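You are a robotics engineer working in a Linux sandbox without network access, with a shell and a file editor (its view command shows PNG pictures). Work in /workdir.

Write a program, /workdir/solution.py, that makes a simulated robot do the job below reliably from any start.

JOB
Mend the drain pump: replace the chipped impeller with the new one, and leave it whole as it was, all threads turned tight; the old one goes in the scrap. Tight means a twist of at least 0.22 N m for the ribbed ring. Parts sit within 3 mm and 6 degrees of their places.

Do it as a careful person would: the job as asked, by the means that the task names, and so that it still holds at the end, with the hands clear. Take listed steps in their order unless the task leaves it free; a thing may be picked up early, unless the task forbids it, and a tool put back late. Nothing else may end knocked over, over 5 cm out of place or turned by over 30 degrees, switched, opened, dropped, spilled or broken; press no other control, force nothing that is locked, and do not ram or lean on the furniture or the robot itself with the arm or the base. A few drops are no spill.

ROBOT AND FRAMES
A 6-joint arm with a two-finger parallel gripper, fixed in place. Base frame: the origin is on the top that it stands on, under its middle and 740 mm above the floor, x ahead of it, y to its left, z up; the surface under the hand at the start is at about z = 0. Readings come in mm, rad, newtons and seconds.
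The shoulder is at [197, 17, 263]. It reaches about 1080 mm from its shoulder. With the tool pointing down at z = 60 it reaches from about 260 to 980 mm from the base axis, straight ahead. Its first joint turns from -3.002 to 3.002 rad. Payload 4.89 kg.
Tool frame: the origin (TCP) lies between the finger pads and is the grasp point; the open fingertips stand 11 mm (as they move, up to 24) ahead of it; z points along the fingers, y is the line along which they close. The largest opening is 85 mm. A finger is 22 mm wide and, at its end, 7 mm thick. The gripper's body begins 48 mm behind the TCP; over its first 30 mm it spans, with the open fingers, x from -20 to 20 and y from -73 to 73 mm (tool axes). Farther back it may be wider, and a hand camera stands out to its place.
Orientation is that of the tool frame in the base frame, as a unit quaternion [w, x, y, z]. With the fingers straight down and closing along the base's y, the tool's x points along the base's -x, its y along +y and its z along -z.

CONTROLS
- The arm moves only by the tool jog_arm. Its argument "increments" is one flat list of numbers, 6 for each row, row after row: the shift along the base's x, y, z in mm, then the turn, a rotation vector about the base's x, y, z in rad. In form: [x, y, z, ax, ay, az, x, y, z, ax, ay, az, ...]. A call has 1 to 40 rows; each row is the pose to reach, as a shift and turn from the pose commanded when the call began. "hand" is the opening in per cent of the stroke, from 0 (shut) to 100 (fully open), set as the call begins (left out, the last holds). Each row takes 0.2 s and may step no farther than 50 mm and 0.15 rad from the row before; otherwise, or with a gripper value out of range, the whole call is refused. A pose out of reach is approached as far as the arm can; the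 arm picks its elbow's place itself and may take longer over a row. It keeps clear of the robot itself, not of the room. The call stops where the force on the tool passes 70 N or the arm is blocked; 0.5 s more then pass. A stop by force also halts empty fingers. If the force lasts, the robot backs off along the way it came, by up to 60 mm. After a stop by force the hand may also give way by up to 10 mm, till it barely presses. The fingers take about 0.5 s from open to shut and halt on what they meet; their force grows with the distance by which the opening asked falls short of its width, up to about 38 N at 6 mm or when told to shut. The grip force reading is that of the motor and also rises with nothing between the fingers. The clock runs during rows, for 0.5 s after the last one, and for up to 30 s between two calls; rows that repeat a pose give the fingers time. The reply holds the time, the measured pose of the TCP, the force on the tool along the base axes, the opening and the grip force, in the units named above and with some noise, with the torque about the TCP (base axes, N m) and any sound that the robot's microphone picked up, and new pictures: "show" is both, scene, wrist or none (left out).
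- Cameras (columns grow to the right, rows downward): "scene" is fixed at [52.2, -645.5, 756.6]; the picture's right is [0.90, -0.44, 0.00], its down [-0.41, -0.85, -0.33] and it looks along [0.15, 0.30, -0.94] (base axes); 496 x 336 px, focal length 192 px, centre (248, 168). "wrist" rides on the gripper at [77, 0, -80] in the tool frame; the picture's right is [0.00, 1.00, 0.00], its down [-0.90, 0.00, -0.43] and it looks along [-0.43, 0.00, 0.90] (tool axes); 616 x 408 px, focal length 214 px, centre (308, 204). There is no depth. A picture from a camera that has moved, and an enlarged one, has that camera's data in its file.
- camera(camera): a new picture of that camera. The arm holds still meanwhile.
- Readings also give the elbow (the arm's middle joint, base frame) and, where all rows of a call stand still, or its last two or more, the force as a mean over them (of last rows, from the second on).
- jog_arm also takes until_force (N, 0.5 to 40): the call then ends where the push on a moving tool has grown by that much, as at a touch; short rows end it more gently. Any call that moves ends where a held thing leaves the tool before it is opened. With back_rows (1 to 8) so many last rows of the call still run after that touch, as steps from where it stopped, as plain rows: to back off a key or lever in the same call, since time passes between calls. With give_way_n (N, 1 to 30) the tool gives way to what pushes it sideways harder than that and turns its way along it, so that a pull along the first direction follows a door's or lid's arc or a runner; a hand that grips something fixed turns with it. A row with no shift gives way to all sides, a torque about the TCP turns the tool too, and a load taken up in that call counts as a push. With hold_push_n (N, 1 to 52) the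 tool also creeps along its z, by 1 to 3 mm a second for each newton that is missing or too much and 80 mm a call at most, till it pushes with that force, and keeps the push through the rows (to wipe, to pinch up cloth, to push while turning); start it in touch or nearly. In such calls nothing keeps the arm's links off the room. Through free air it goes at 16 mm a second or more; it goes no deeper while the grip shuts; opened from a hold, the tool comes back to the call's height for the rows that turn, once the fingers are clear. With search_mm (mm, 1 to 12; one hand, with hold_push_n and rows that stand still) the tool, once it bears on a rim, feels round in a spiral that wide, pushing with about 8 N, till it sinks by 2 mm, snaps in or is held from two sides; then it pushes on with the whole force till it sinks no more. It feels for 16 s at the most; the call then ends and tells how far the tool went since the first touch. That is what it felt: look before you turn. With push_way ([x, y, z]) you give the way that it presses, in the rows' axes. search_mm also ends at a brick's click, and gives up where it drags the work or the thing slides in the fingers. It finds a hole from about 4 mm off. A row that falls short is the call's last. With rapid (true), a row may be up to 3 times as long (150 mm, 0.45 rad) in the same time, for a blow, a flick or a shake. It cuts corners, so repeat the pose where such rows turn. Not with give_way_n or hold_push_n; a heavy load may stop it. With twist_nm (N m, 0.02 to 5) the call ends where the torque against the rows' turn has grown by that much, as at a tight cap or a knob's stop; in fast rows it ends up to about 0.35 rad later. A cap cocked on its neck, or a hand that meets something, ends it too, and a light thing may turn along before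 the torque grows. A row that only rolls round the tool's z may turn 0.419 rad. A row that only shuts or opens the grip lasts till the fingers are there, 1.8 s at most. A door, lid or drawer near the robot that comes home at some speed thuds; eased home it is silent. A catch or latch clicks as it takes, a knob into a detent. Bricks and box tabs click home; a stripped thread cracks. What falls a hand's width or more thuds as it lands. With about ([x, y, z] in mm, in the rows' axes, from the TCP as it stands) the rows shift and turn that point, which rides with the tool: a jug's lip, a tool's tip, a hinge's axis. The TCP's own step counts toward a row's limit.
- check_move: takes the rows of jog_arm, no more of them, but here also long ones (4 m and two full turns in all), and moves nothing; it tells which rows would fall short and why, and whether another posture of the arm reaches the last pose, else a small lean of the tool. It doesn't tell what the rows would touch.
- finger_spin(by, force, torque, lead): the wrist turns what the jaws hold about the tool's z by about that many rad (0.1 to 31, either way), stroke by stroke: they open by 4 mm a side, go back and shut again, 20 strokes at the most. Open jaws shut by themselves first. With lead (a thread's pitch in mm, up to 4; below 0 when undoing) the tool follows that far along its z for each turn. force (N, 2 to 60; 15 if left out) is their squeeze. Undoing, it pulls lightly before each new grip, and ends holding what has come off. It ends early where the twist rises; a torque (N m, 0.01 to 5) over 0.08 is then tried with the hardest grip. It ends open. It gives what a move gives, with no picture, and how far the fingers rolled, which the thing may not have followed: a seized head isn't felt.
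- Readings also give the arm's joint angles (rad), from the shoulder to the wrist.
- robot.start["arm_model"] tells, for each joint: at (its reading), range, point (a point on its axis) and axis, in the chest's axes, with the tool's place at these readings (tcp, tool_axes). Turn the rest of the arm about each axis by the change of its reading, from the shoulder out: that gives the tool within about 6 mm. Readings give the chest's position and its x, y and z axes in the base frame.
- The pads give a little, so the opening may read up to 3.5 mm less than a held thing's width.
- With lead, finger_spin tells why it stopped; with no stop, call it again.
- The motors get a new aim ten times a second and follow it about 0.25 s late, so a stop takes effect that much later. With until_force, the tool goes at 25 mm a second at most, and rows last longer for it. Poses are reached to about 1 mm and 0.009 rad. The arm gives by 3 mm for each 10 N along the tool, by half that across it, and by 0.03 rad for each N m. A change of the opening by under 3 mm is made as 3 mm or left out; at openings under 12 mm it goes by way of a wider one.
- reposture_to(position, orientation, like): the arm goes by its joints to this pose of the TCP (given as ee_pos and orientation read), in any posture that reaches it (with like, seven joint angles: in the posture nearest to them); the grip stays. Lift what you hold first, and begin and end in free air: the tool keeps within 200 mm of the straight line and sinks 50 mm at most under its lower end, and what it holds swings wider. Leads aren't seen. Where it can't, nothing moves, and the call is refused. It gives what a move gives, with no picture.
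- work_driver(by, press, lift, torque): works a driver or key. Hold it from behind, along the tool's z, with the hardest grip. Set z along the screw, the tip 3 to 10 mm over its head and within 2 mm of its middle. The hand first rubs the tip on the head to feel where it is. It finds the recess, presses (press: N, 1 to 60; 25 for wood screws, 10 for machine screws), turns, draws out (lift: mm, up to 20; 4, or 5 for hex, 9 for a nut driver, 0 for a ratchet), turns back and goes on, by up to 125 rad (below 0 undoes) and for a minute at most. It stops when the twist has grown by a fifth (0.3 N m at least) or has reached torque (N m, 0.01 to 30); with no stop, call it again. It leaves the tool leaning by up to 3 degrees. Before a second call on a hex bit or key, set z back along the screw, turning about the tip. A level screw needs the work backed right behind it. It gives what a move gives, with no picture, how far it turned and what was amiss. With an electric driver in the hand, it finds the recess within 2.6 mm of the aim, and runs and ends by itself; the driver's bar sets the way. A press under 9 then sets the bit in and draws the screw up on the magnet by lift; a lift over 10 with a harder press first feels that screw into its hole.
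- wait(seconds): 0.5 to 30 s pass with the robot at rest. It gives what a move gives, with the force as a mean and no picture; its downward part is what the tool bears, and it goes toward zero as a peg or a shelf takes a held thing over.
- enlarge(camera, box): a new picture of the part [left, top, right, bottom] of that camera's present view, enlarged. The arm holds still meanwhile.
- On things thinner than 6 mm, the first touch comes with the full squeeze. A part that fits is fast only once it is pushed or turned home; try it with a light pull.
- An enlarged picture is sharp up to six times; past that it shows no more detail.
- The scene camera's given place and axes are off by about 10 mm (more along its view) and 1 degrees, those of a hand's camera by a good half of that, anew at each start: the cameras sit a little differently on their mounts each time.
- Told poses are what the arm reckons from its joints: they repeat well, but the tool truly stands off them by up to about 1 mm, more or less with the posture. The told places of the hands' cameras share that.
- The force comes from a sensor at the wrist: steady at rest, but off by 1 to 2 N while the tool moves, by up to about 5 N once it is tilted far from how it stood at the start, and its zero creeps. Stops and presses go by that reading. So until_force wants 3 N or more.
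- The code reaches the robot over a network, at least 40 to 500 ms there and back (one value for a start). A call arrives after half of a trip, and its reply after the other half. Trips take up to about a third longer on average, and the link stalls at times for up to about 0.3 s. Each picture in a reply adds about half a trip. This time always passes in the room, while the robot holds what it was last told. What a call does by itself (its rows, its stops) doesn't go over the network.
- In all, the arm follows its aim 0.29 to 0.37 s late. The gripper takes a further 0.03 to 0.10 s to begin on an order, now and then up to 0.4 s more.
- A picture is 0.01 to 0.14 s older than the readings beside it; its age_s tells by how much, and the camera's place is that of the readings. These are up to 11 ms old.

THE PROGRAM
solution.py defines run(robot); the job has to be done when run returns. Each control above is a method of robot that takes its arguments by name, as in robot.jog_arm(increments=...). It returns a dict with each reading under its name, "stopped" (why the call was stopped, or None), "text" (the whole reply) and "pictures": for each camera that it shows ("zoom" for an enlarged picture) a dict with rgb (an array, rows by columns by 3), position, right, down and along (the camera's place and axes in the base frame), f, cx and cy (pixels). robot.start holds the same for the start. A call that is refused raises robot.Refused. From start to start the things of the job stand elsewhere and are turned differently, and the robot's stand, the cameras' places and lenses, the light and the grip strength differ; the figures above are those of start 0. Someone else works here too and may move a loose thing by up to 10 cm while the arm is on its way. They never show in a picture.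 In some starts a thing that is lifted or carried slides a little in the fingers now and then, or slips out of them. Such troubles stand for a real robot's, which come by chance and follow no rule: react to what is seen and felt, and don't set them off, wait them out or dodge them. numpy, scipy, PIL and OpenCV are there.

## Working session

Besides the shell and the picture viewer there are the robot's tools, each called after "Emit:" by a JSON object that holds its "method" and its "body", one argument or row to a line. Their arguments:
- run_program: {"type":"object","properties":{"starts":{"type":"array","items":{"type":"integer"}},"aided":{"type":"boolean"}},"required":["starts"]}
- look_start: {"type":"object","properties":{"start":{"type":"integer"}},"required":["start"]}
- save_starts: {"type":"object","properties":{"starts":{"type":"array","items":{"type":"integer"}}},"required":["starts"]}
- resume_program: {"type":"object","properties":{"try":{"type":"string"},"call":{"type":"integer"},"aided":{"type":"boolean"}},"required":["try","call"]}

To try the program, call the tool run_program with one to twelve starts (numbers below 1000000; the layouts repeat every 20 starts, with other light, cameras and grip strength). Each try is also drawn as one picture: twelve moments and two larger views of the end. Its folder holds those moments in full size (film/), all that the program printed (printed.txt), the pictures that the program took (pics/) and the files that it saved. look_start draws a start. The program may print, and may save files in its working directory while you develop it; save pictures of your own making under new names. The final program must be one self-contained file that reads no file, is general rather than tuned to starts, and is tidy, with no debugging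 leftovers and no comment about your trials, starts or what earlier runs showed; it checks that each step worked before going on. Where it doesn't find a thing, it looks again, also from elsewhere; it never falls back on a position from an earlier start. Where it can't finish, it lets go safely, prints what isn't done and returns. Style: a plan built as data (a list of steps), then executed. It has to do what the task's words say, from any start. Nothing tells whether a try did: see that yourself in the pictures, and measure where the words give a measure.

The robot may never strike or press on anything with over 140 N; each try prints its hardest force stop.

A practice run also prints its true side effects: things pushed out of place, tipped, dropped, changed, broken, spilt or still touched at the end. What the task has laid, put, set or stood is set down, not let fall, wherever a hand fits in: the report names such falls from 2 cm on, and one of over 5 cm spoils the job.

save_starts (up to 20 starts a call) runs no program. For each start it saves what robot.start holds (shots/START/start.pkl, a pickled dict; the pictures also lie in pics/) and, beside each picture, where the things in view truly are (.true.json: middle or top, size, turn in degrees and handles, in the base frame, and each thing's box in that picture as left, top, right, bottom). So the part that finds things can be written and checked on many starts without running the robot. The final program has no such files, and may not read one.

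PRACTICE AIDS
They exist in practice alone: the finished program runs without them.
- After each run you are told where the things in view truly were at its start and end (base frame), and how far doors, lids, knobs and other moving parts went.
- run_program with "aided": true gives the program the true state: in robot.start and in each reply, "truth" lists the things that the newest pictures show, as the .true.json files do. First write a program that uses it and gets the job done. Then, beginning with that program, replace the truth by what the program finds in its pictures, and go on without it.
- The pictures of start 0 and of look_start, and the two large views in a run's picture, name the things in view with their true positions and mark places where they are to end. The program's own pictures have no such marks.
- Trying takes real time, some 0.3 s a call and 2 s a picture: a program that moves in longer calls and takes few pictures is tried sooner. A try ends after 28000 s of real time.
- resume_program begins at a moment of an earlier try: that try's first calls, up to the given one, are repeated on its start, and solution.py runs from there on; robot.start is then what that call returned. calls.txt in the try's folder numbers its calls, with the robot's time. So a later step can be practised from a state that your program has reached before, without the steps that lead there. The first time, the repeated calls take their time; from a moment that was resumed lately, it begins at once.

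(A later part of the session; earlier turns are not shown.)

```bash
cd /workdir && cat src/d_job.py
```

```text
# ---------------------------------------------------------------- the job

class Job:
    """What is known of the bench, and the skills of which the plan's steps are made."""

    def __init__(self, robot):
        self.hand = Hand(robot)
        self.first_views = [View(picture) for picture in robot.start["pictures"].values()]
        self.heading = 0.0  # the hand's usual yaw
        self.pump = self.tray = self.space = None
        self.ring_level = None  # the TCP's height for turning the ring
        self.poses = {}  # where each part that isn't held was last seen
        self.homes = {}  # how each part has to sit in the pump
        self.obstacles = []  # (place, radius, top) of what was felt but not seen
        self.tried_yaws = []  # with which the hand did not get hold of a part
        self.left_axis = Z  # with which a fallen part was last set down
        self.held = None
        self.left_at = {}  # where each part was let go or lost

    # Looking

    def go_over(self, place, z=HIGH, turned=0.0):
        """Bring the camera over the place, as far as walls allow, with the TCP at this height at least."""
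        yaw = self.heading + turned
        goal = place[:3] - pointing_down(yaw) @ self.hand.mount[0]
        if self.space is not None:
            goal = next((stop for stop in np.linspace(goal, self.pump, 50) if self.space.inset(stop) > WALL_GAP), goal)
        self.cross(at(goal, z), yaw)

    def look_over(self, place, z=HIGH, turned=0.0):
        self.go_over(place, z, turned)
        return self.hand.look()

    def lookouts(self, place):
        """Places to look from, ever farther from the given one."""
        ways = np.vstack([np.zeros(3), 170 * circle(8)[1::2], -300 * X, -300 * Y, 300 * Y])
        return at(place, 0) + ways @ turn(Z, self.heading).T

    def on_pump(self, pose):
        return flat_distance(pose, self.pump) < 8

    def measure(self, part, guess, spread=10):
        """The pose of a part that stands near the guess, or None."""
        view = self.hand.look_at(guess[:3] + part.height / 2 * Z, 0.4 * part.height + part.radius + spread)
        turns = part.symmetry / 2
        if not self.on_pump(guess):
            return match(view, part, part.edges, guess, (spread, spread, 0, turns))
        middle = np.r_[self.pump[:2], part.seat + 15, guess[3]]
        if part is RING:
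            return match(view, part, RING_ROUND_HOUSING, middle, (0, 0, 18, 0))
        return match(view, part, part.edges, middle, (2, 2, 18, turns))

    def uncluttered(self, view, part):
        """Keep the pale leaflet and the orange tray from being taken for a part of their colour."""
        if self.space is not None and part is not RING:
            view.doubt(part.colour, self.space.clutter(view, (self.tray, 0 if part is OLD else TRAY_WIDTH)))
        return view

    def examine(self, part, near):
        """(middle, axis) of a part that lies any way up near this place, or None."""
        views = []
        for aside in [(0, 0, 0), (-50, 220, 0), (-190, 0, 0), (-50, -220, 0)]:
            self.go_over(near + turn(Z, self.heading) @ aside)
            views.append(self.uncluttered(self.hand.look_at(at(near, 50), 110), part))
        reach = 150 if flat_distance(near, self.pump) < PLATE_RADIUS else 50
        spot = spot_near(views, part, near, reach)
        overlap, middle, axes = fit_outline(views, part, spot)
        return (middle, axes[:, 2]) if overlap > 0.6 and np.linalg.norm(middle - spot) < 2 * part.radius else None

    def is_within_reach(self, place):
        if self.space is not None and (self.space.inset(place) < WALL_GAP or self.space.room(at(place, 100)[None]) < 0):
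            return False
        return flat_distance(place, (0, 0)) < REACH

    def candidates(self, part, view):
        """Places where the view shows the part's colour and size, and nothing else is known to stand."""
        others = [self.pump] + [pose for other, pose in self.poses.items() if other.colour == part.colour]
        for place in part_sightings(self.uncluttered(view, part), part):
            if flat_distance(place, self.tray) < TRAY_WIDTH / 2:
                yield at(place, TRAY_FLOOR)
            elif all(flat_distance(place, other) > 35 for other in others) and self.is_within_reach(place):
                yield place

    def search(self, part, near):
        """Look for a part from high up, first near the given place; if it has fallen, stand it up."""
        may_have_fallen = part in self.left_at
        if may_have_fallen and flat_distance(near, self.pump) < PLATE_RADIUS:
            pose = self.pose_on_pump(part)
            if pose is not None:
                return pose
        examined = []
        lookouts = [(lookout, 0.0) for lookout in self.lookouts(near)]
        for lookout, turned in lookouts[:1] + [(self.pump, -math.pi)] + lookouts[1:]:
            places = self.candidates(part, self.look_over(lookout, turned=turned))
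            places = sorted(places, key=lambda place: flat_distance(place, near))[:4]
            for place in places:
                pose = self.measure(part, np.r_[place, 0], spread=14)
                if pose is not None and (not may_have_fallen or self.hover(part, pose) is not None):
                    return pose
            for place in places + [self.pump] if may_have_fallen else []:
                if all(flat_distance(place, before) > 30 for before in examined):
                    examined.append(place)
                    lie = self.examine(part, place)
                    if lie is not None:
                        return self.stand_up(part, *lie)
        raise Trouble(f"the {part.name} is not to be seen within safe reach")

    def hover(self, part, guess):
        """Go over the guessed pose with the fingers open; returns the part's pose, or None."""
        self.travel(guess[:3] + (part.grip + HOVER) * Z, self.grasp_yaw(part, guess), part.opening)
        return self.measure(part, guess)

    def pose_on_pump(self, part):
        return self.hover(part, np.r_[self.pump[:2], part.seat + 30, self.heading])

    def locate(self, part):
        """End up hovering over the standing part, wherever it has got to, and return its pose."""
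        for _ in range(ATTEMPTS):
            if part not in self.poses:
                self.poses[part] = self.search(part, self.left_at[part])
            pose = self.hover(part, self.poses[part])
            if pose is not None:
                self.poses[part] = pose
                return pose
            self.left_at[part] = self.poses.pop(part)
        raise Trouble(f"the {part.name} does not come to stand")

    def pose_in_hand(self, part, yaw):
        """The held part's pose; it may have slid in the fingers."""
        guess = np.r_[self.hand.place - part.grip * Z, yaw]
        view = self.hand.look_at(guess[:3] + part.height / 2 * Z, 0.4 * part.height + part.radius + 4)
        pose = match(view, part, part.edges, guess, (3, 1, 12, min(part.symmetry / 2, 0.5)), least=0.28)
        if pose is None:
            raise Setback(f"the {part.name} sits askew in the fingers")
        return pose

    def find_tray(self, near, z=HIGH, looks=3):
        """Look for the tray, first over the given place and from this height, till it lies under the camera."""
        for lookout, height in [(near, z)] + [(lookout, HIGH) for lookout in self.lookouts(near)[1:]]:
            found = [place for place in tray_sightings(self.look_over(lookout, height))
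                     if flat_distance(place, (0, 0)) < REACH + TRAY_WIDTH]
            if found:
                tray = min(found, key=lambda place: flat_distance(place, near))
                return tray if looks == 1 or flat_distance(tray, lookout) < 8 else self.find_tray(tray, z, looks - 1)
        raise Trouble("the scrap tray is not to be seen")

    def is_scrapped(self):
        self.tray = self.find_tray(self.tray)
        return lies_in_tray(self.hand.look_at(self.tray, TRAY_WIDTH), self.tray)

    # Keeping clear of things

    def room(self, points, but=None):
        things = self.obstacles + [(self.pump, radius, top) for radius, top in MOTOR]
        things += [(pose, part.radius, pose[2] + part.height) for part, pose in self.poses.items() if part is not but]
        return self.space.room(points, things)

    def hand_room(self, place, yaw, gap, but=None, lean=0.0):
        middles, radii = hand_balls(place, pointing_down(yaw, lean), gap)
        return (self.room(middles, but) - radii).min()

    def roomiest(self, part, gap, options):
        """Of these (place, yaw, lean, cost), one that is reached and leaves the hand room with least turning."""
        ranked = []
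        for place, yaw, lean, cost in options:
            yaw = self.hand.wrist_yaw(place, yaw)
            if yaw is not None:
                cramped = np.interp(self.hand_room(place, yaw, gap, part, lean), [-200, 5, 20], [2000, 15, 0])
                failures = sum(abs(wrap(yaw - tried)) < 0.3 for tried in self.tried_yaws)
                ranked.append((cost + cramped + 150 * failures + 2 * abs(yaw - self.heading), place, yaw, lean))
        for _, place, yaw, lean in sorted(ranked, key=lambda option: option[0]):
            if self.hand.reaches([place + HOVER * Z, place], yaw, lean):
                return place, yaw, lean
        raise Trouble(f"the {part.name} is out of the arm's reach")

    def grasp_yaw(self, part, pose):
        """An impeller is best taken with a vane towards the camera, so that its turn shows in the hand."""
        yaws = (pose[3] if part.symmetry else self.heading) + np.arange(12) * math.pi / 6
        handy = yaws[::3] if part in (OLD, NEW) else yaws
        if self.on_pump(pose):
            return min(self.heading + wrap(handy - self.heading), key=lambda yaw: abs(yaw - self.heading))
        if part is HOUSING:
            later = turn_between(part, pose, self.homes[part])
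            yaws = [yaw for yaw in yaws if self.hand.wrist_yaw(self.pump, yaw + later) is not None]
        options = [(pose[:3] + part.grip * Z, yaw, 0.0, 0 if yaw in handy else 120) for yaw in yaws]
        return self.roomiest(part, part.opening, options)[1]

    def cross(self, place, yaw):
        """Go to the place or over it, no higher than the things in the way demand."""
        hand, part = self.hand, self.held
        way = np.linspace(np.r_[hand.aim[:2], hand.yaw], np.r_[place[:2], yaw], 30)
        load = np.zeros((1, 3)) if part is None else part.radius * circle(8) - part.grip * Z
        z = max(CRUISE if part is None else CARRY, place[2])
        for pose in way if z < HIGH else []:
            while z < HIGH and min(self.hand_room(at(pose, z), pose[2], hand.gap),
                                   self.room(at(pose, z) + load).min()) < 9:
                z += 10
        hand.rise(z)
        hand.go(at(place, z), yaw)

    def travel(self, place, yaw, gap=None, lean=0.0):
        """Go to a place in free air, over whatever is in the way, and set the fingers' gap."""
        hand = self.hand
        if flat_distance(hand.aim, place) > 12 or abs(yaw - hand.yaw) > 0.6:
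            self.cross(place, yaw)
        if gap is not None and abs(hand.gap - gap) > 3:
            hand.open(gap)
        if hand.go(place, yaw, lean):
            raise Trouble(f"the arm does not reach {np.round(place).tolist()}")

    def free_spot(self, part, wanted=120):
        """A place on the bench with room all round, which the arm still reaches if the part is shifted."""
        spots = Grid(self.pump, 300, 30).points.reshape(-1, 3)
        room = np.min([self.room(spots + z * Z) for z in (5, 50, 100)], 0)
        out = np.linalg.norm(spots, axis=1)
        leeway = np.min([room, out - EASY_REACH[0], EASY_REACH[1] - out], 0)
        merit = np.minimum(leeway, wanted) - 0.2 * np.linalg.norm(spots - self.pump, axis=1)
        best = [spots[i] for i in np.argsort(-merit) if room[i] > part.radius + 35]
        for margin in (100, 50, 0):
            for spot in best[:30]:
                if self.hand.reaches([at(spot, CRUISE), *(spot + part.grip * Z + margin * circle(8))], self.heading):
                    return spot
        raise Trouble("there is no free place on the bench")

    # Taking and putting

    def holds(self, part):
        return abs(self.hand.gap - part.width) < 3

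    def grasp(self, part):
        """Go down round the part that was just located, make sure that it is still there, and shut."""
        hand, pose = self.hand, self.poses[part]
        z = pose[2] + part.grip
        if part is RING and self.on_pump(pose):
            z = max(z, self.ring_level)
        self.travel(at(pose, hand.aim[2]), self.grasp_yaw(part, pose))
        if hand.lower(z, step=4):
            self.tried_yaws += [hand.yaw, hand.yaw + math.pi]
            raise Setback(f"the fingers met something beside the {part.name}")
        hand.centre_on(pose)
        if not self.on_pump(pose):
            seen = self.measure(part, pose, spread=4)
            if seen is None or flat_distance(seen, pose) > 2:
                raise Setback(f"the {part.name} has been moved")
        hand.shut()
        if hand.gap > 2 * part.width:  # on the vanes of an impeller that perches on the shaft's tip
            hand.open(hand.gap + 10)
            hand.rise(z + part.rest - part.seat)
            hand.shut()
        if not self.holds(part):
            raise Setback(f"the fingers missed the {part.name}")
        self.held, self.tried_yaws = part, []
        del self.poses[part]

    def release(self, pose):
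        """Take the load off the held part, open, and note that it stands at this pose."""
        hand, part = self.hand, self.held
        hand.move(hand.place, hand.axes, step=4)
        hand.open(max(part.opening, hand.gap + 20))
        self.held, self.poses[part] = None, pose
        hand.rise(hand.aim[2] + HOVER)

    def pump_top(self):
        return max([MOTOR[1][1]] + [pose[2] + part.height for part, pose in self.poses.items() if self.on_pump(pose)])

    def comes_free(self):
        """Try the held part with a light pull."""
        hand = self.hand
        before = hand.aim
        if not hand.move(before + 10 * Z, step=2, until_force=8):
            return True
        hand.move(before, step=4)
        return False

    def unscrew(self):
        for _ in range(6):
            self.hand.spin(by=-4.2, torque=1.0)
            if self.hand.is_shut:
                return
            self.hand.go(at(self.pump, self.ring_level), self.heading)
        raise Setback("the ring does not come off its thread")

    def take(self, part):
        """Grasp the part that was just located and lift it clear; returns the turn from the hand to it."""
        hand, pose = self.hand, self.poses[part]
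        self.grasp(part)
        if self.on_pump(pose):
            if part is RING and (pose[2] < RING.seat + 3 or not self.comes_free()):
                self.unscrew()
            if part in (OLD, NEW):
                hand.twist_up(20)
            hand.rise(hand.aim[2] + 30, step=2)
            hand.rise(self.pump_top() + part.grip + 10, step=8)
        else:
            hand.rise(hand.aim[2] + 30, step=10)
        if not self.holds(part):
            raise Setback(f"the {part.name} slipped out")
        return pose[3] - hand.yaw

    def set_down(self, place, turned, lean=0.0, cost=lambda yaw: 0):
        """Lower the held part until the surface at this place bears it, and let go."""
        hand, part = self.hand, self.held
        grip = place + part.grip * Z
        options = [(grip, yaw, lean, cost(yaw)) for yaw in self.heading + np.arange(12) * math.pi / 6]
        yaw = self.roomiest(part, part.opening, options)[1]
        self.travel(grip + HOVER * Z, yaw, lean=lean)
        if not hand.lower(place[2] + 8, force=4, step=2.5) or hand.place[2] > grip[2] + part.height / 2 + 6:
            self.obstacles.append((place, 40.0, hand.place[2] - part.grip))
            raise Setback(f"the {part.name} did not come to stand where it should")
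        self.release(np.r_[(hand.place + 13 * hand.axes[:, 2])[:2], place[2], hand.yaw + turned])

    def stand_up(self, part, middle, axis):
        """Take a fallen part, swing it towards upright as far as there is room, and set it down; returns its pose."""
        hand = self.hand
        gap = min(math.hypot(2 * part.radius, part.height) + 15, FULL_GAP)
        if part is RING and abs(axis[2]) < 0.5 and axis @ self.left_axis < -0.7:
            axis = -axis  # on edge, its two faces look much alike
        tilt = math.acos(np.clip(axis[2], -1, 1))

        def swing(yaw, lean):
            """How far the hand can bring the part up, if it holds it across its axis."""
            x, y, z = axis @ pointing_down(yaw)
            return np.clip(lean + math.atan2(x, -z), LEANS[0], LEANS[-1]) - lean if abs(y) < 0.12 else 0.0

        options = []
        for yaw in math.atan2(axis[1], axis[0]) + np.arange(12) * math.pi / 6:
            for lean in LEANS if swing(yaw, 0.0) else [0.0]:
                ahead = pointing_down(yaw, lean)[:, 2]
                tips = middle + bool(swing(yaw, 0.0)) * (part.waist - part.height / 2) * axis + part.radius / 3 * ahead
                tips[2] = max(tips[2], 1.5 + 11 * abs(math.sin(lean)))
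                cost = 30 * (tilt - abs(swing(yaw, lean))) + 3 * abs(lean)
                options.append((tips - fingertips(2 * part.radius) * ahead, yaw, lean, cost))
        self.cross((at(middle, 0) + self.pump) / 2, self.heading)
        grip, yaw, lean = self.roomiest(part, gap, options)
        self.tried_yaws.append(yaw)
        self.travel(grip + HOVER * Z, yaw, gap, lean)
        if hand.lower(grip[2], force=4):
            if hand.place[2] > grip[2] + part.radius / 2:
                raise Setback(f"the hand met something beside the fallen {part.name}")
            hand.rise(hand.place[2] + 3)
        hand.shut()
        if hand.gap < EMPTY:
            raise Setback(f"the fingers missed the fallen {part.name}")
        self.held, self.tried_yaws = part, []
        hand.rise(CARRY, step=10)
        spot = self.free_spot(part, wanted=200)

        def awkwardness(new_yaw):
            """The want of room for a full swing, should the part still lie after it is set down."""
            lying = math.atan2(axis[1], axis[0]) + new_yaw - yaw
            return -min(max(self.hand_room(spot + part.radius * Z, lying + aside, gap, lean=first)
                            for aside, first in [(math.pi, LEANS[0]), (0, LEANS[-1])]), 60) / 2

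        self.set_down(spot, 0.0, lean + swing(yaw, lean), awkwardness)
        self.left_axis = hand.axes @ pointing_down(yaw, lean).T @ axis
        return self.poses[part]

    def let_go(self):
        """Put down whatever is held, or note where it was lost, and rise."""
        hand, part = self.hand, self.held
        if part is not None and hand.is_shut and hand.gap > EMPTY:
            hand.rise(self.pump_top() + part.grip + 10, step=8)
            self.set_down(self.free_spot(part), 0.0)
        elif part is not None:
            self.held, self.left_at[part] = None, hand.place
        if hand.is_shut:
            hand.open(hand.gap + 20)
        hand.rise(CRUISE)

    def give_up(self):
        """Leave nothing in the hand, and the hand clear."""
        try:
            self.let_go()
        except (Setback, Trouble):
            with suppress(Setback, Trouble):
                self.hand.lower(25)
            self.hand.open(FULL_GAP if self.held is None else self.held.opening)
            self.held = None
        with suppress(Setback, Trouble):
            self.hand.rise(HIGH)

    def feel_down(self, middle, z, force):
        """Sink to the height z, circling gently where the held part catches; returns what is missing."""
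        hand = self.hand
        for radius in (0, 0.9, 1.5, 2.1, 2.7):
            if radius:
                hand.stir(middle, radius)
            hand.lower(z - 1.5, force, step=2)
            if hand.place[2] < z + 2:
                break
        return hand.place[2] - z

    def press(self, z):
        """Push straight down until the height z or the full force is reached."""
        hand = self.hand
        for _ in range(20):
            hand.move(hand.aim - 3 * Z, step=1.5)
            if hand.place[2] < z or hand.push > PUSH:
                return

    def impeller_is_fast(self):
        """Push on the impeller's hub with the shut fingertips, and feel how high it then sits."""
        hand = self.hand
        level = NEW.seat + NEW.height + fingertips(0)
        hand.shut()
        hand.go(at(self.pump, level + 16))
        hand.lower(level - 3, step=2)
        self.press(level - 3)
        fast = abs(hand.place[2] - level) < 2
        hand.rise(level + HOVER)
        hand.open(NEW.opening)
        return fast

    def insert(self, turned):
        """Set the held part on the pump."""
        hand, part = self.hand, self.held
        home = self.homes[part]
        axis = self.poses[HOUSING] if part is RING else self.pump
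        yaw = self.heading
        if part.symmetry:
            yaw += wrap(home[3] - turned - self.heading, part.symmetry)
        reached = hand.wrist_yaw(axis, yaw)
        self.travel(at(axis, self.pump_top() + part.grip + 15), yaw if reached is None else reached)
        pose = self.pose_in_hand(part, hand.yaw + turned)
        correction = turn_between(part, pose, home)
        offset = turn(Z, correction) @ (pose[:3] - hand.place)
        middle = at(axis, self.pump_top() + 5) - offset
        hand.go(middle, hand.yaw + correction)
        hand.centre_on(middle)
        z = part.rest - offset[2]
        if part is RING:
            z = max(z, self.ring_level - 1)
        if self.feel_down(middle, z, force=10 if part is NEW else 5) > 4.5:
            raise Setback(f"the {part.name} does not go on")
        if part is NEW:
            self.press(part.seat - offset[2])
        self.release(home)

    def is_home(self, part, pose, above=3.0):
        return flat_distance(pose, self.pump) < 2.2 and pose[2] < part.seat + above

    def straighten(self, part):
        """Turn a part that was just located in the pump until it stands as it has to."""
        for _ in range(ATTEMPTS):
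            miss = turn_between(part, self.poses[part], self.homes[part])
            if abs(miss) < math.radians(2):
                return
            self.grasp(part)
            self.hand.roll(miss, rest=2)
            self.release(self.homes[part])
            self.locate(part)
        raise Trouble(f"the {part.name} cannot be turned straight")

    def bears_twist(self):
        """Grip the ring and turn it on until the wrist measures the full twist."""
        hand = self.hand
        hand.go(at(self.pump, self.ring_level))
        idle = hand.twist
        hand.shut()
        for _ in range(40):
            if not self.holds(RING) or hand.twist - idle >= TWIST:
                break
            hand.roll(-0.008, rest=1)
        tight = self.holds(RING) and hand.twist - idle >= TWIST
        hand.move(hand.place, hand.axes)
        hand.open(RING.opening)
        return tight

    # The steps

    def find_pump(self):
        """Find the pump by the screws of its plate, which also tell how the camera truly sits."""
        hand = self.hand
        seen = sorted((sighting for view in self.first_views for sighting in pump_sightings(view)),
                      key=lambda sighting: -sighting[0])
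        for lookout in [place for _, place in seen[:3]] + list(self.lookouts(hand.place)):
            hand.unfold(lookout)
            seen = pump_sightings(self.look_over(lookout))
            if not seen:
                continue
            place = max(seen, key=lambda sighting: sighting[0])[1]
            self.look_over(place)
            plate = plate_pose(np.array(screw_heads(hand.look_at(place, 120), place)))
            if plate is None:
                continue
            views = []
            for x, y, z, yaw in [(0, 0, HIGH, 0), (0, 0, 220, -math.pi), (-77, 0, 200, -math.pi),
                                 (77, 0, 200, 0), (30, 70, 200, 0), (30, -70, 200, 0), (0, 0, 185, 0)]:
                hand.go(plate[0] + turn(Z, plate[1]) @ [x, y, z], plate[1] + yaw)
                views.append(hand.look_at(at(plate[0], SCREWS[0, 2]), 70))
            fit = calibrate(views, *plate)
            if fit is not None:
                hand.mount_error, self.pump, self.heading = fit
                return
        raise Trouble("the pump is not to be seen")

    def survey(self):
        """Find the loose things and the free room, and note how the housing and the ring sit."""
        views = [self.look_over(self.pump, turned=-math.pi)]
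        views += [self.look_over(lookout) for lookout in self.lookouts(self.pump)[1:6]]
        self.tray = self.find_tray(self.pump)
        self.poses[NEW] = self.search(NEW, self.pump)
        views += [self.look_over(self.poses[NEW]), self.look_over(self.tray)]
        self.space = Space(views, self.pump, [(self.pump, PLATE_RADIUS), (self.poses[NEW], 2 * NEW.radius)])
        for part in (HOUSING, RING):
            self.poses[part] = np.r_[self.pump[:2], part.seat, self.heading]
            self.homes[part] = self.locate(part)
            if not self.is_home(part, self.homes[part]):
                raise Trouble(f"the {part.name} is not in its seat")
        nozzle_level = HOUSING.seat + HOUSING.height - PALM
        self.hand.go(at(self.pump, nozzle_level + 12))
        if not self.hand.lower(nozzle_level - 8, force=4, step=1.5):
            raise Trouble("the pump's top is not to be felt")
        self.ring_level = self.hand.place[2] + 3.5
        self.hand.rise(RING.seat + RING.grip + HOVER)

    def put_aside(self, part):
        if self.on_pump(self.locate(part)):
            spot = self.free_spot(part)
            self.set_down(spot, self.take(part))
            self.locate(part)

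    def scrap(self, part):
        if NEW not in self.homes:
            self.poses[part] = np.r_[self.pump[:2], part.seat, self.heading]
            self.homes[NEW] = self.locate(part)
        elif self.is_scrapped() or flat_distance(self.locate(part), self.tray) < TRAY_WIDTH / 2:
            return
        turned = self.take(part)
        self.tray = self.find_tray(self.tray, CARRY)
        self.set_down(at(self.tray, TRAY_FLOOR), turned)
        if not self.is_scrapped():
            raise Setback(f"the {part.name} does not show in the tray")

    def check_shaft(self):
        lies_elsewhere = OLD in self.poses and not self.on_pump(self.poses[OLD])
        if not lies_elsewhere and self.pose_on_pump(OLD) is not None:
            raise Trouble(f"the {OLD.name} is still on it")

    def fit(self, part):
        above = {NEW: 8.0, HOUSING: 3.0, RING: RING.rest - RING.seat + 5.5}[part]
        if not self.is_home(part, self.locate(part), above):
            self.insert(self.take(part))
            if not self.is_home(part, self.locate(part), above):
                raise Setback(f"the {part.name} is not home")
        self.straighten(part)
        if part is NEW and not self.impeller_is_fast():
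            self.locate(part)
            self.take(part)
            raise Setback(f"the {part.name} does not go down on its seat")

    def tighten(self):
        hand = self.hand
        self.locate(HOUSING)
        self.straighten(HOUSING)
        hand.open(RING.opening)
        for _ in range(12):
            hand.go(at(self.pump, self.ring_level))
            if hand.spin(by=3.1, torque=TWIST):
                break
        tight = self.bears_twist()
        hand.rise(CRUISE)
        housing = self.locate(HOUSING)
        if not (tight and self.is_home(RING, self.locate(RING)) and self.is_home(HOUSING, housing)
                and abs(turn_between(HOUSING, housing, self.homes[HOUSING])) < math.radians(4)):
            hand.go(at(self.pump, self.ring_level))
            hand.spin(by=-2.0, torque=1.0)
            raise Setback("the ring is not tight on a straight housing")

    def withdraw(self):
        self.hand.open(FULL_GAP)
        self.hand.rise(HIGH)


@dataclass(frozen=True)
class Step:
    words: str
    skill: Callable
    parts: tuple = ()
    vital: bool = True  # for the steps that follow


PLAN = [
    Step("find the pump", Job.find_pump),
    Step("look over the bench", Job.survey),
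    Step("unscrew the ring and put it aside", Job.put_aside, (RING,)),
    Step("lift the housing off and put it aside", Job.put_aside, (HOUSING,)),
    Step("move the chipped impeller from the pump to the scrap", Job.scrap, (OLD,), vital=False),
    Step("make sure that the shaft is bare", Job.check_shaft),
    Step("push the new impeller on", Job.fit, (NEW,)),
    Step("put the housing back", Job.fit, (HOUSING,)),
    Step("put the ring back", Job.fit, (RING,)),
    Step("turn the ring tight", Job.tighten),
    Step("take the hand away", Job.withdraw),
]


def carry_out(job, step):
    """Every step begins by looking and ends by checking, so after a setback it can be begun anew."""
    for attempt in range(ATTEMPTS):
        try:
            if attempt:
                job.let_go()
            return step.skill(job, *step.parts)
        except Setback as setback:
            print(f"Setback: {setback}")
    raise Trouble(f"{ATTEMPTS} attempts failed")


def run(robot):
    job = Job(robot)
    undone = list(PLAN)
    for step in PLAN:
        try:
            carry_out(job, step)
            undone.remove(step)
        except (Trouble, robot.Refused) as trouble:
            print(f"Could not {step.words}: {trouble}")
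            job.give_up()
            if step.vital:
                break
    print("Not done: " + "; ".join(step.words for step in undone) if undone else "The pump is mended.")
```

```bash
cd /workdir && ls runs/053_start3004/pics/*.png | tr '\n' ' '; echo; cat mont.py; cat fitshow.py; cat src/z_dev.py; tail -130 runs/053_start3004/calls.txt | cut -c1-150 | head -60
```

```text
runs/053_start3004/pics/000_scene.png runs/053_start3004/pics/000_wrist.png runs/053_start3004/pics/003_wrist.png runs/053_start3004/pics/005_wrist.png runs/053_start3004/pics/006_zoom.png runs/053_start3004/pics/009_zoom.png runs/053_start3004/pics/013_zoom.png runs/053_start3004/pics/015_zoom.png runs/053_start3004/pics/019_zoom.png runs/053_start3004/pics/021_zoom.png runs/053_start3004/pics/023_zoom.png runs/053_start3004/pics/025_zoom.png runs/053_start3004/pics/030_wrist.png runs/053_start3004/pics/032_wrist.png runs/053_start3004/pics/033_zoom.png runs/053_start3004/pics/036_zoom.png runs/053_start3004/pics/040_zoom.png runs/053_start3004/pics/042_zoom.png runs/053_start3004/pics/046_zoom.png runs/053_start3004/pics/048_zoom.png runs/053_start3004/pics/050_zoom.png runs/053_start3004/pics/053_zoom.png runs/053_start3004/pics/057_wrist.png runs/053_start3004/pics/060_wrist.png runs/053_start3004/pics/061_zoom.png runs/053_start3004/pics/063_zoom.png runs/053_start3004/pics/067_zoom.png runs/053_start3004/pics/069_zoom.png runs/053_start3004/pics/073_zoom.png runs/053_start3004/pics/075_zoom.png runs/053_start3004/pics/078_zoom.png runs/053_start3004/pics/080_zoom.png runs/053_start3004/pics/085_wrist.png runs/053_start3004/pics/089_wrist.png runs/053_start3004/pics/092_wrist.png runs/053_start3004/pics/094_wrist.png runs/053_start3004/pics/096_wrist.png runs/053_start3004/pics/099_wrist.png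 runs/053_start3004/pics/101_wrist.png runs/053_start3004/pics/103_wrist.png runs/053_start3004/pics/106_wrist.png runs/053_start3004/pics/107_zoom.png runs/053_start3004/pics/109_wrist.png runs/053_start3004/pics/111_wrist.png runs/053_start3004/pics/116_zoom.png runs/053_start3004/pics/120_zoom.png runs/053_start3004/pics/125_zoom.png runs/053_start3004/pics/161_zoom.png runs/053_start3004/pics/166_zoom.png runs/053_start3004/pics/197_zoom.png runs/053_start3004/pics/202_zoom.png runs/053_start3004/pics/216_wrist.png runs/053_start3004/pics/227_wrist.png runs/053_start3004/pics/228_zoom.png runs/053_start3004/pics/232_zoom.png runs/053_start3004/pics/240_zoom.png runs/053_start3004/pics/246_zoom.png runs/053_start3004/pics/263_zoom.png runs/053_start3004/pics/270_zoom.png runs/053_start3004/pics/277_zoom.png runs/053_start3004/pics/293_zoom.png runs/053_start3004/pics/301_zoom.png runs/053_start3004/pics/307_zoom.png runs/053_start3004/pics/324_zoom.png runs/053_start3004/pics/331_zoom.png runs/053_start3004/pics/338_zoom.png runs/053_start3004/pics/354_zoom.png runs/053_start3004/pics/359_zoom.png runs/053_start3004/pics/366_zoom.png runs/053_start3004/pics/382_zoom.png runs/053_start3004/pics/390_zoom.png runs/053_start3004/pics/396_zoom.png runs/053_start3004/pics/413_zoom.png runs/053_start3004/pics/420_zoom.png runs/053_start3004/pics/432_zoom.png runs/053_start3004/pics/435_wrist.png runs/053_start3004/pics/436_zoom.png runs/053_start3004/pics/440_zoom.png runs/053_start3004/pics/443_zoom.png runs/053_start3004/pics/447_zoom.png runs/053_start3004/pics/453_zoom.png 
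import sys
from PIL import Image, ImageDraw
def mont(files,out,cols=3,rot=0):
    ims=[Image.open(f).convert('RGB').rotate(rot,expand=True) for f in files]
    w=max(i.width for i in ims);h=max(i.height for i in ims)
    m=Image.new('RGB',(w*cols,h*((len(ims)+cols-1)//cols)))
    for k,i in enumerate(ims):
        m.paste(i,((k%cols)*w,(k//cols)*h)); ImageDraw.Draw(m).text(((k%cols)*w+3,(k//cols)*h+3),files[k].replace('runs/','').replace('pics/',''),fill=(255,255,0))
    m.save(out)
if __name__=='__main__':
    mont(sys.argv[4:],sys.argv[1],int(sys.argv[2]),int(sys.argv[3]))
import sys,pickle,numpy as np,cv2
src=open('src/a_view.py').read()+open('src/b_parts.py').read(); exec(src)
from showlog import sheet
ims=[];lab=[]
for a in sys.argv[1:]:
    d,ids=a.split(':'); L=pickle.load(open(d+'/log.pkl','rb'))['fits']
    for i in map(int,ids.split(',')):
        pic,me,tint,edges,guess,spread,(s,pose)=L[i]; v=View(pic,me,tint)
        im=np.clip(v.rgb*255,0,255).astype(np.uint8).copy(); pts=pose[:3]+edges[:,0]@turn(Z,pose[3]).T
        for p in v.project(pts): cv2.circle(im,(int(p[0]),int(p[1])),1,(255,0,255),-1)
        h,sa,va=hsv(v.sample(v.rgb,pts[None])); print(a,i,'hsv',np.percentile(h,[25,50,75]).round(),np.percentile(sa,[25,50,75]).round(2),np.percentile(va,[25,50,75]).round(2),'tint',tint.round(2))
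        ims.append(im); lab.append('%s %d %.2f'%(d[-3:],i,s))
sheet(ims,lab,3,'/tmp/s.png')


import builtins, pickle, functools
_F=open('dev.txt','w'); _D=[0]; _J=[None]; _BAD=[]
def _fmt(a):
    if isinstance(a,Part): return a.name
    if isinstance(a,np.ndarray): return str(np.round(a,2).tolist()) if a.size<8 else '..'
    if isinstance(a,(float,np.floating)): return '%.2f'%a
    if isinstance(a,list) and len(a)>5: return '..'
    if isinstance(a,(tuple,list)): return '('+','.join(map(_fmt,a))+')'
    if isinstance(a,View): return 'view'
    return str(a)[:110]
def _log(*a):
    h=_J[0].hand if _J[0] else None
    builtins.print('%4.0f'%(h.reading['time'] if h else 0),' '*_D[0]+' '.join(map(str,a)),file=_F,flush=True)
def print(*a): _log('PRINT',*a); builtins.print(*a)
def _trace(owner,name,state=False):
    f=getattr(owner,name)
    @functools.wraps(f)
    def g(self,*a,**k):
        if owner is Job: _J[0]=self
        _D[0]+=1
        try: r=f(self,*a,**k)
        except Exception as e:
            _D[0]-=1; _log(name,_fmt(a),'RAISES',repr(e)[:150]); raise
        _D[0]-=1; h=self.hand if owner is Job else self
        _log(name,_fmt(a),_fmt(tuple(k.values())) if k else '','->',_fmt(r),*(['| tcp',_fmt(h.place),'yaw %.2f'%h.yaw,'gap',h.gap,'Fz',h.push,'Tz',h.twist] if state else []))
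        return r
    setattr(owner,name,g)
for n in 'search examine is_scrapped locate pose_in_hand find_tray free_spot let_go straighten find_pump'.split(): _trace(Job,n)
for n in 'grasp take stand_up set_down feel_down press impeller_is_fast bears_twist'.split(): _trace(Job,n,True)
_rm=Job.roomiest
def _rm2(self,part,gap,options):
    r=_rm(self,part,gap,options)
    if r[2] or len(options)>12: _log('roomiest',_fmt(r),'room %.0f'%self.hand_room(r[0],r[1],gap,part,r[2]))
    return r
Job.roomiest=_rm2
for n in 'spin stir roll'.split(): _trace(Hand,n,True)
_fp=fit_pose
def fit_pose(view,edges,guess,spread):
    r=_fp(view,edges,guess,spread); _BAD.append((view.picture,_J[0].hand.mount_error,view.tint,edges,guess,spread,r)); return r
_m=match
def match(view,part,edges,guess,spread,**k):
    r=_m(view,part,edges,guess,spread,**k); s,pose=_BAD[-1][-1]
    col=view.sample(grown(view.masks["shaded pale" if part.colour=="pale" else part.colour],3).astype(np.uint8),(pose[:3]+edges[:,0]@turn(Z,pose[3]).T)[None]).mean()
    _log('  match',*(['mouth %.2f'%edge_scores(view,RING_MOUTH,pose[None],0.3)[0]] if part is RING else []),len(_BAD)-1,part.name,'score %.2f colour %.2f'%(s,col),_fmt(pose),'' if r is not None else 'NONE'); return r
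_OUT=[]
_fo=fit_outline
def fit_outline(views,part,near):
    r=_fo(views,part,near); _OUT.append(([(v.picture,_J[0].hand.mount_error,v.tint) for v in views],part.name,near,r))
    _log('  outline',len(_OUT)-1,part.name,'overlap %.2f'%r[0],_fmt(r[1]),'tilt %.0f'%np.degrees(np.arccos(r[2][2,2])),'towards %.0f'%np.degrees(math.atan2(r[2][1,2],r[2][0,2]))); return r
_lt=lies_in_tray
def lies_in_tray(view,tray):
    grid = Grid(at(tray, TRAY_RIM / 2), TRAY_WIDTH, 1.0)
    orange = ndimage.binary_fill_holes(view.sample(view.masks["orange"].astype(np.uint8), grid.points))
    inside = grown(~grown(~orange, 22), 17); _,sat,val = hsv(view.sample(view.rgb, grid.points)); m=np.median(sat[inside]); c=sat*val/np.median((sat*val)[inside])
    _log('  tray sat %.2f inside %d'%(m,inside.sum()),[max([0]+[int(b.sum()) for b in blobs(inside&(sat<0.95*m)&(c<f),1)]) for f in (0.5,0.6,0.72,0.8,0.9)]); return _lt(view,tray)
PLAN=[Step(s.words,getattr(Job,s.skill.__name__),s.parts,s.vital) for s in PLAN]
_co=carry_out
def carry_out(job,step):
    _J[0]=job; _log('=====',step.skill.__name__,_fmt(step.parts)); return _co(job,step)
_run=run; CHECK=0
def run(robot):
    if CHECK: builtins.print(repr(robot.check_move(increments=[0,0,0,0,0,0,-300,300,-300,0,0,0,0,0,0,0,0,0]))[:900])
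    try: _run(robot)
    finally:
        j=_J[0]; pickle.dump(dict(fits=_BAD,outlines=_OUT,space=None if j.space is None else (j.space.corner,j.space.distances.astype(np.float16))),open('log.pkl','wb'))
297 446.6 s jog_arm
298 448.0 s jog_arm
299 449.8 s jog_arm
300 450.8 s jog_arm
301 450.9 s enlarge
302 451.4 s check_move
303 451.5 s check_move
304 451.7 s check_move
305 451.8 s check_move
306 451.9 s check_move
307 452.0 s check_move
308 453.8 s jog_arm
309 455.0 s jog_arm
310 460.9 s jog_arm
311 461.9 s jog_arm
312 463.7 s jog_arm
313 464.9 s jog_arm
314 466.3 s jog_arm
315 466.4 s check_move
316 467.8 s jog_arm
317 467.9 s enlarge
318 468.4 s check_move
319 469.7 s jog_arm
320 473.5 s jog_arm
321 474.5 s jog_arm
322 474.6 s enlarge
323 476.8 s jog_arm
324 478.2 s jog_arm
325 479.6 s jog_arm
326 481.4 s jog_arm
327 482.4 s jog_arm
328 482.5 s enlarge
329 483.0 s check_move
330 483.1 s check_move
331 483.2 s check_move
332 483.3 s check_move
333 483.4 s check_move
334 483.5 s check_move
335 485.3 s jog_arm
336 486.5 s jog_arm
337 492.4 s jog_arm
338 493.4 s jog_arm
339 495.0 s jog_arm
340 496.2 s jog_arm
341 497.6 s jog_arm
342 497.7 s check_move
343 499.1 s jog_arm
344 499.2 s enlarge
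345 499.7 s check_move
346 500.7 s jog_arm
347 504.5 s jog_arm
348 505.5 s jog_arm
349 506.5 s jog_arm
350 507.5 s jog_arm
351 507.6 s enlarge
352 509.6 s jog_arm
353 511.0 s jog_arm
354 512.4 s jog_arm
355 514.2 s jog_arm
356 515.2 s jog_arm
```

```bash
cd /workdir && P=runs/053_start3004/pics; python3 mont.py /tmp/m.png 3 0 $P/232_zoom.png $P/240_zoom.png $P/246_zoom.png $P/263_zoom.png $P/270_zoom.png $P/277_zoom.png $P/307_zoom.png $P/338_zoom.png $P/366_zoom.png; ls $P/*.png | tail -12
```

```text
runs/053_start3004/pics/382_zoom.png
runs/053_start3004/pics/390_zoom.png
runs/053_start3004/pics/396_zoom.png
runs/053_start3004/pics/413_zoom.png
runs/053_start3004/pics/420_zoom.png
runs/053_start3004/pics/432_zoom.png
runs/053_start3004/pics/435_wrist.png
runs/053_start3004/pics/436_zoom.png
runs/053_start3004/pics/440_zoom.png
runs/053_start3004/pics/443_zoom.png
runs/053_start3004/pics/447_zoom.png
runs/053_start3004/pics/453_zoom.png
```

View /tmp/m.png

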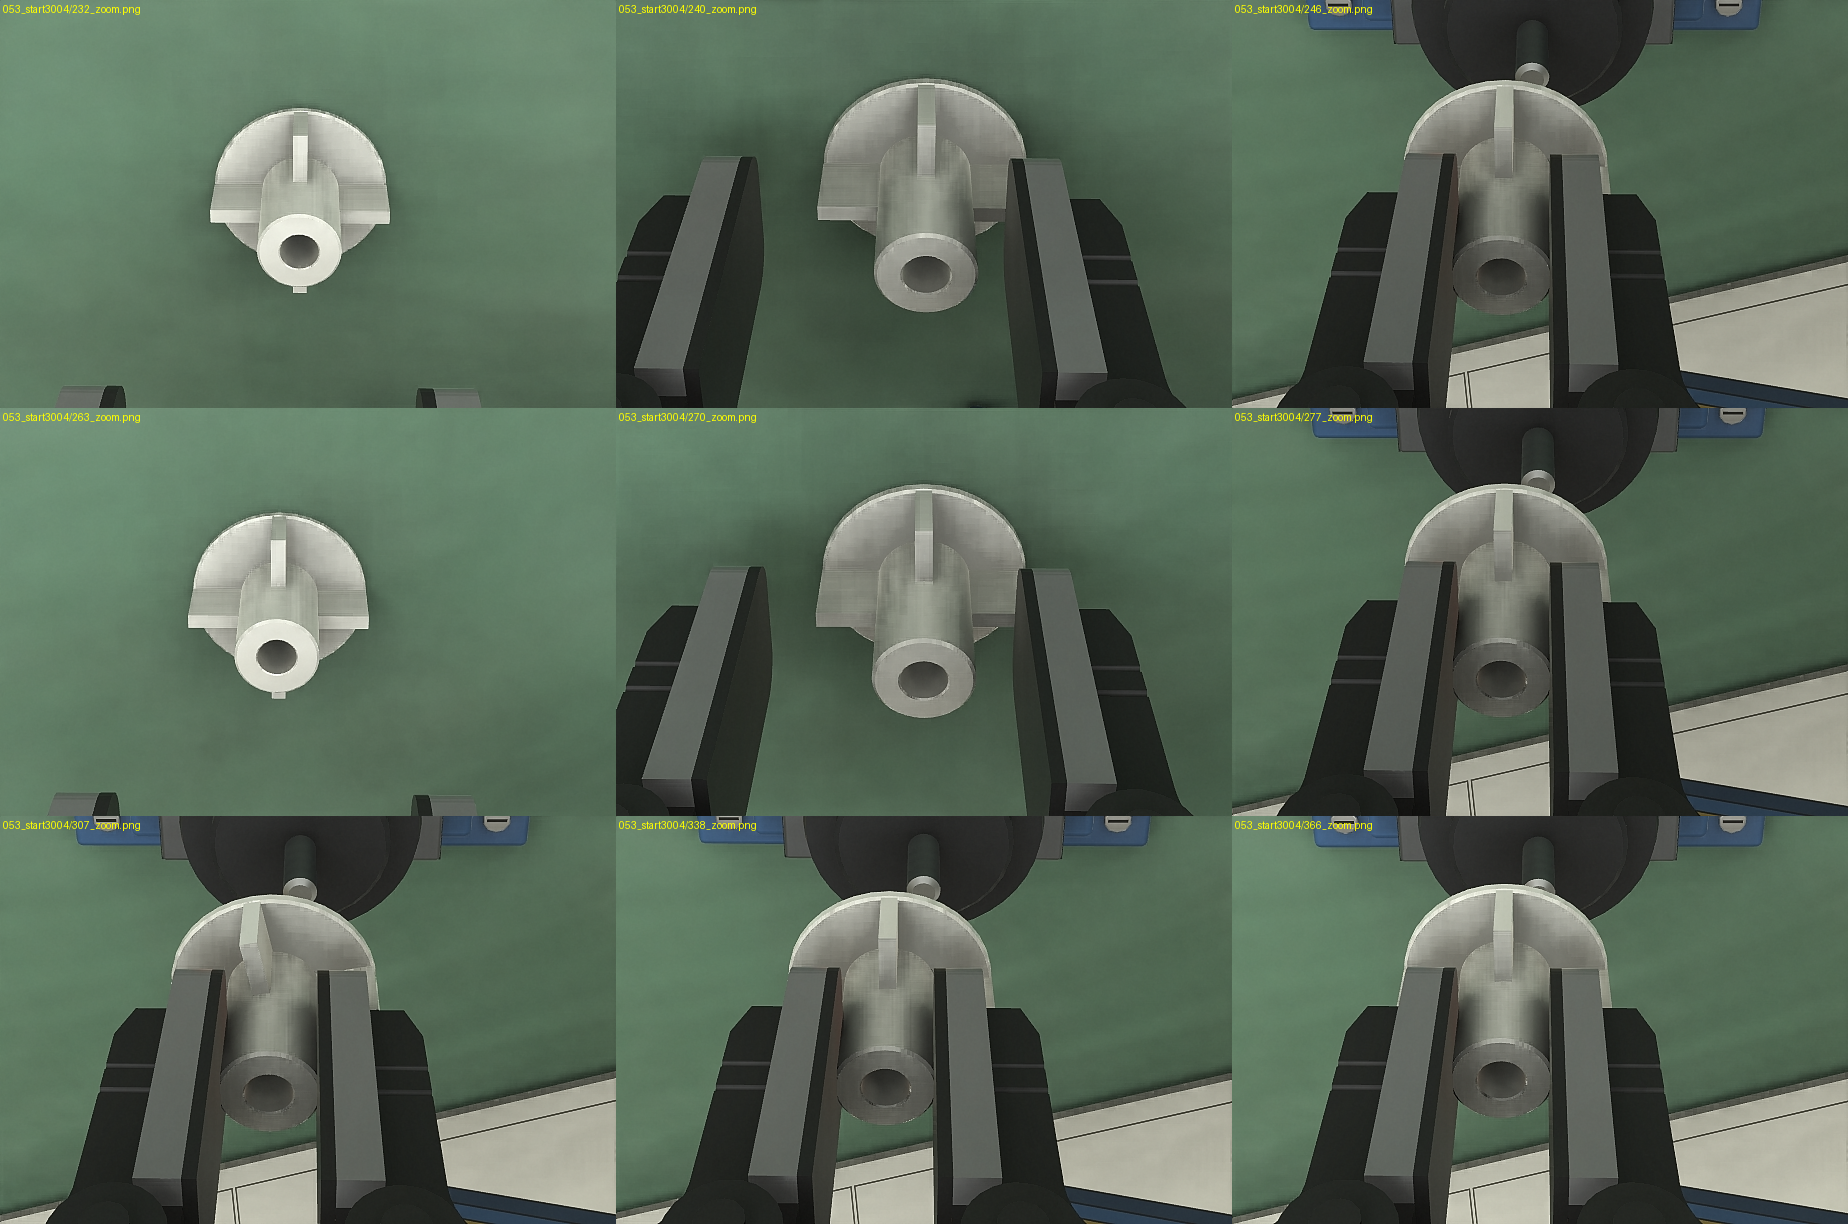

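```bash
cd /workdir && P=runs/053_start3004/pics; cat $P/009_zoom.json; echo; python3 mont.py /tmp/m.png 4 0 $P/006_zoom.png $P/009_zoom.png $P/013_zoom.png $P/015_zoom.png $P/019_zoom.png $P/021_zoom.png $P/023_zoom.png $P/025_zoom.png; head -32 runs/053_start3004/calls.txt
```

```text
{"position": [246.8, -450.8, 431.0], "right": [-0.0004, 1.0, -0.0024], "down": [0.9006, 0.0014, 0.4347], "along": [0.4347, -0.0019, -0.9006], "f": 1194.0, "cx": 305.2, "cy": 536.5, "age_s": 0.067}
1 0.1 s check_move
2 2.7 s jog_arm
3 2.8 s camera
4 3.9 s jog_arm
5 4.0 s camera
6 4.2 s enlarge
7 5.8 s jog_arm
8 5.9 s enlarge
9 9.2 s jog_arm
10 12.3 s jog_arm
11 12.4 s enlarge
12 13.9 s jog_arm
13 14.0 s enlarge
14 17.3 s jog_arm
15 20.5 s jog_arm
16 20.6 s enlarge
17 22.1 s jog_arm
18 22.2 s enlarge
19 23.8 s jog_arm
20 23.9 s enlarge
21 25.4 s jog_arm
22 25.5 s enlarge
23 26.2 s check_move
24 27.9 s jog_arm
25 29.1 s jog_arm
26 29.2 s camera
27 30.3 s jog_arm
28 30.4 s camera
29 30.6 s enlarge
30 32.1 s jog_arm
31 32.2 s enlarge
32 35.5 s jog_arm
```

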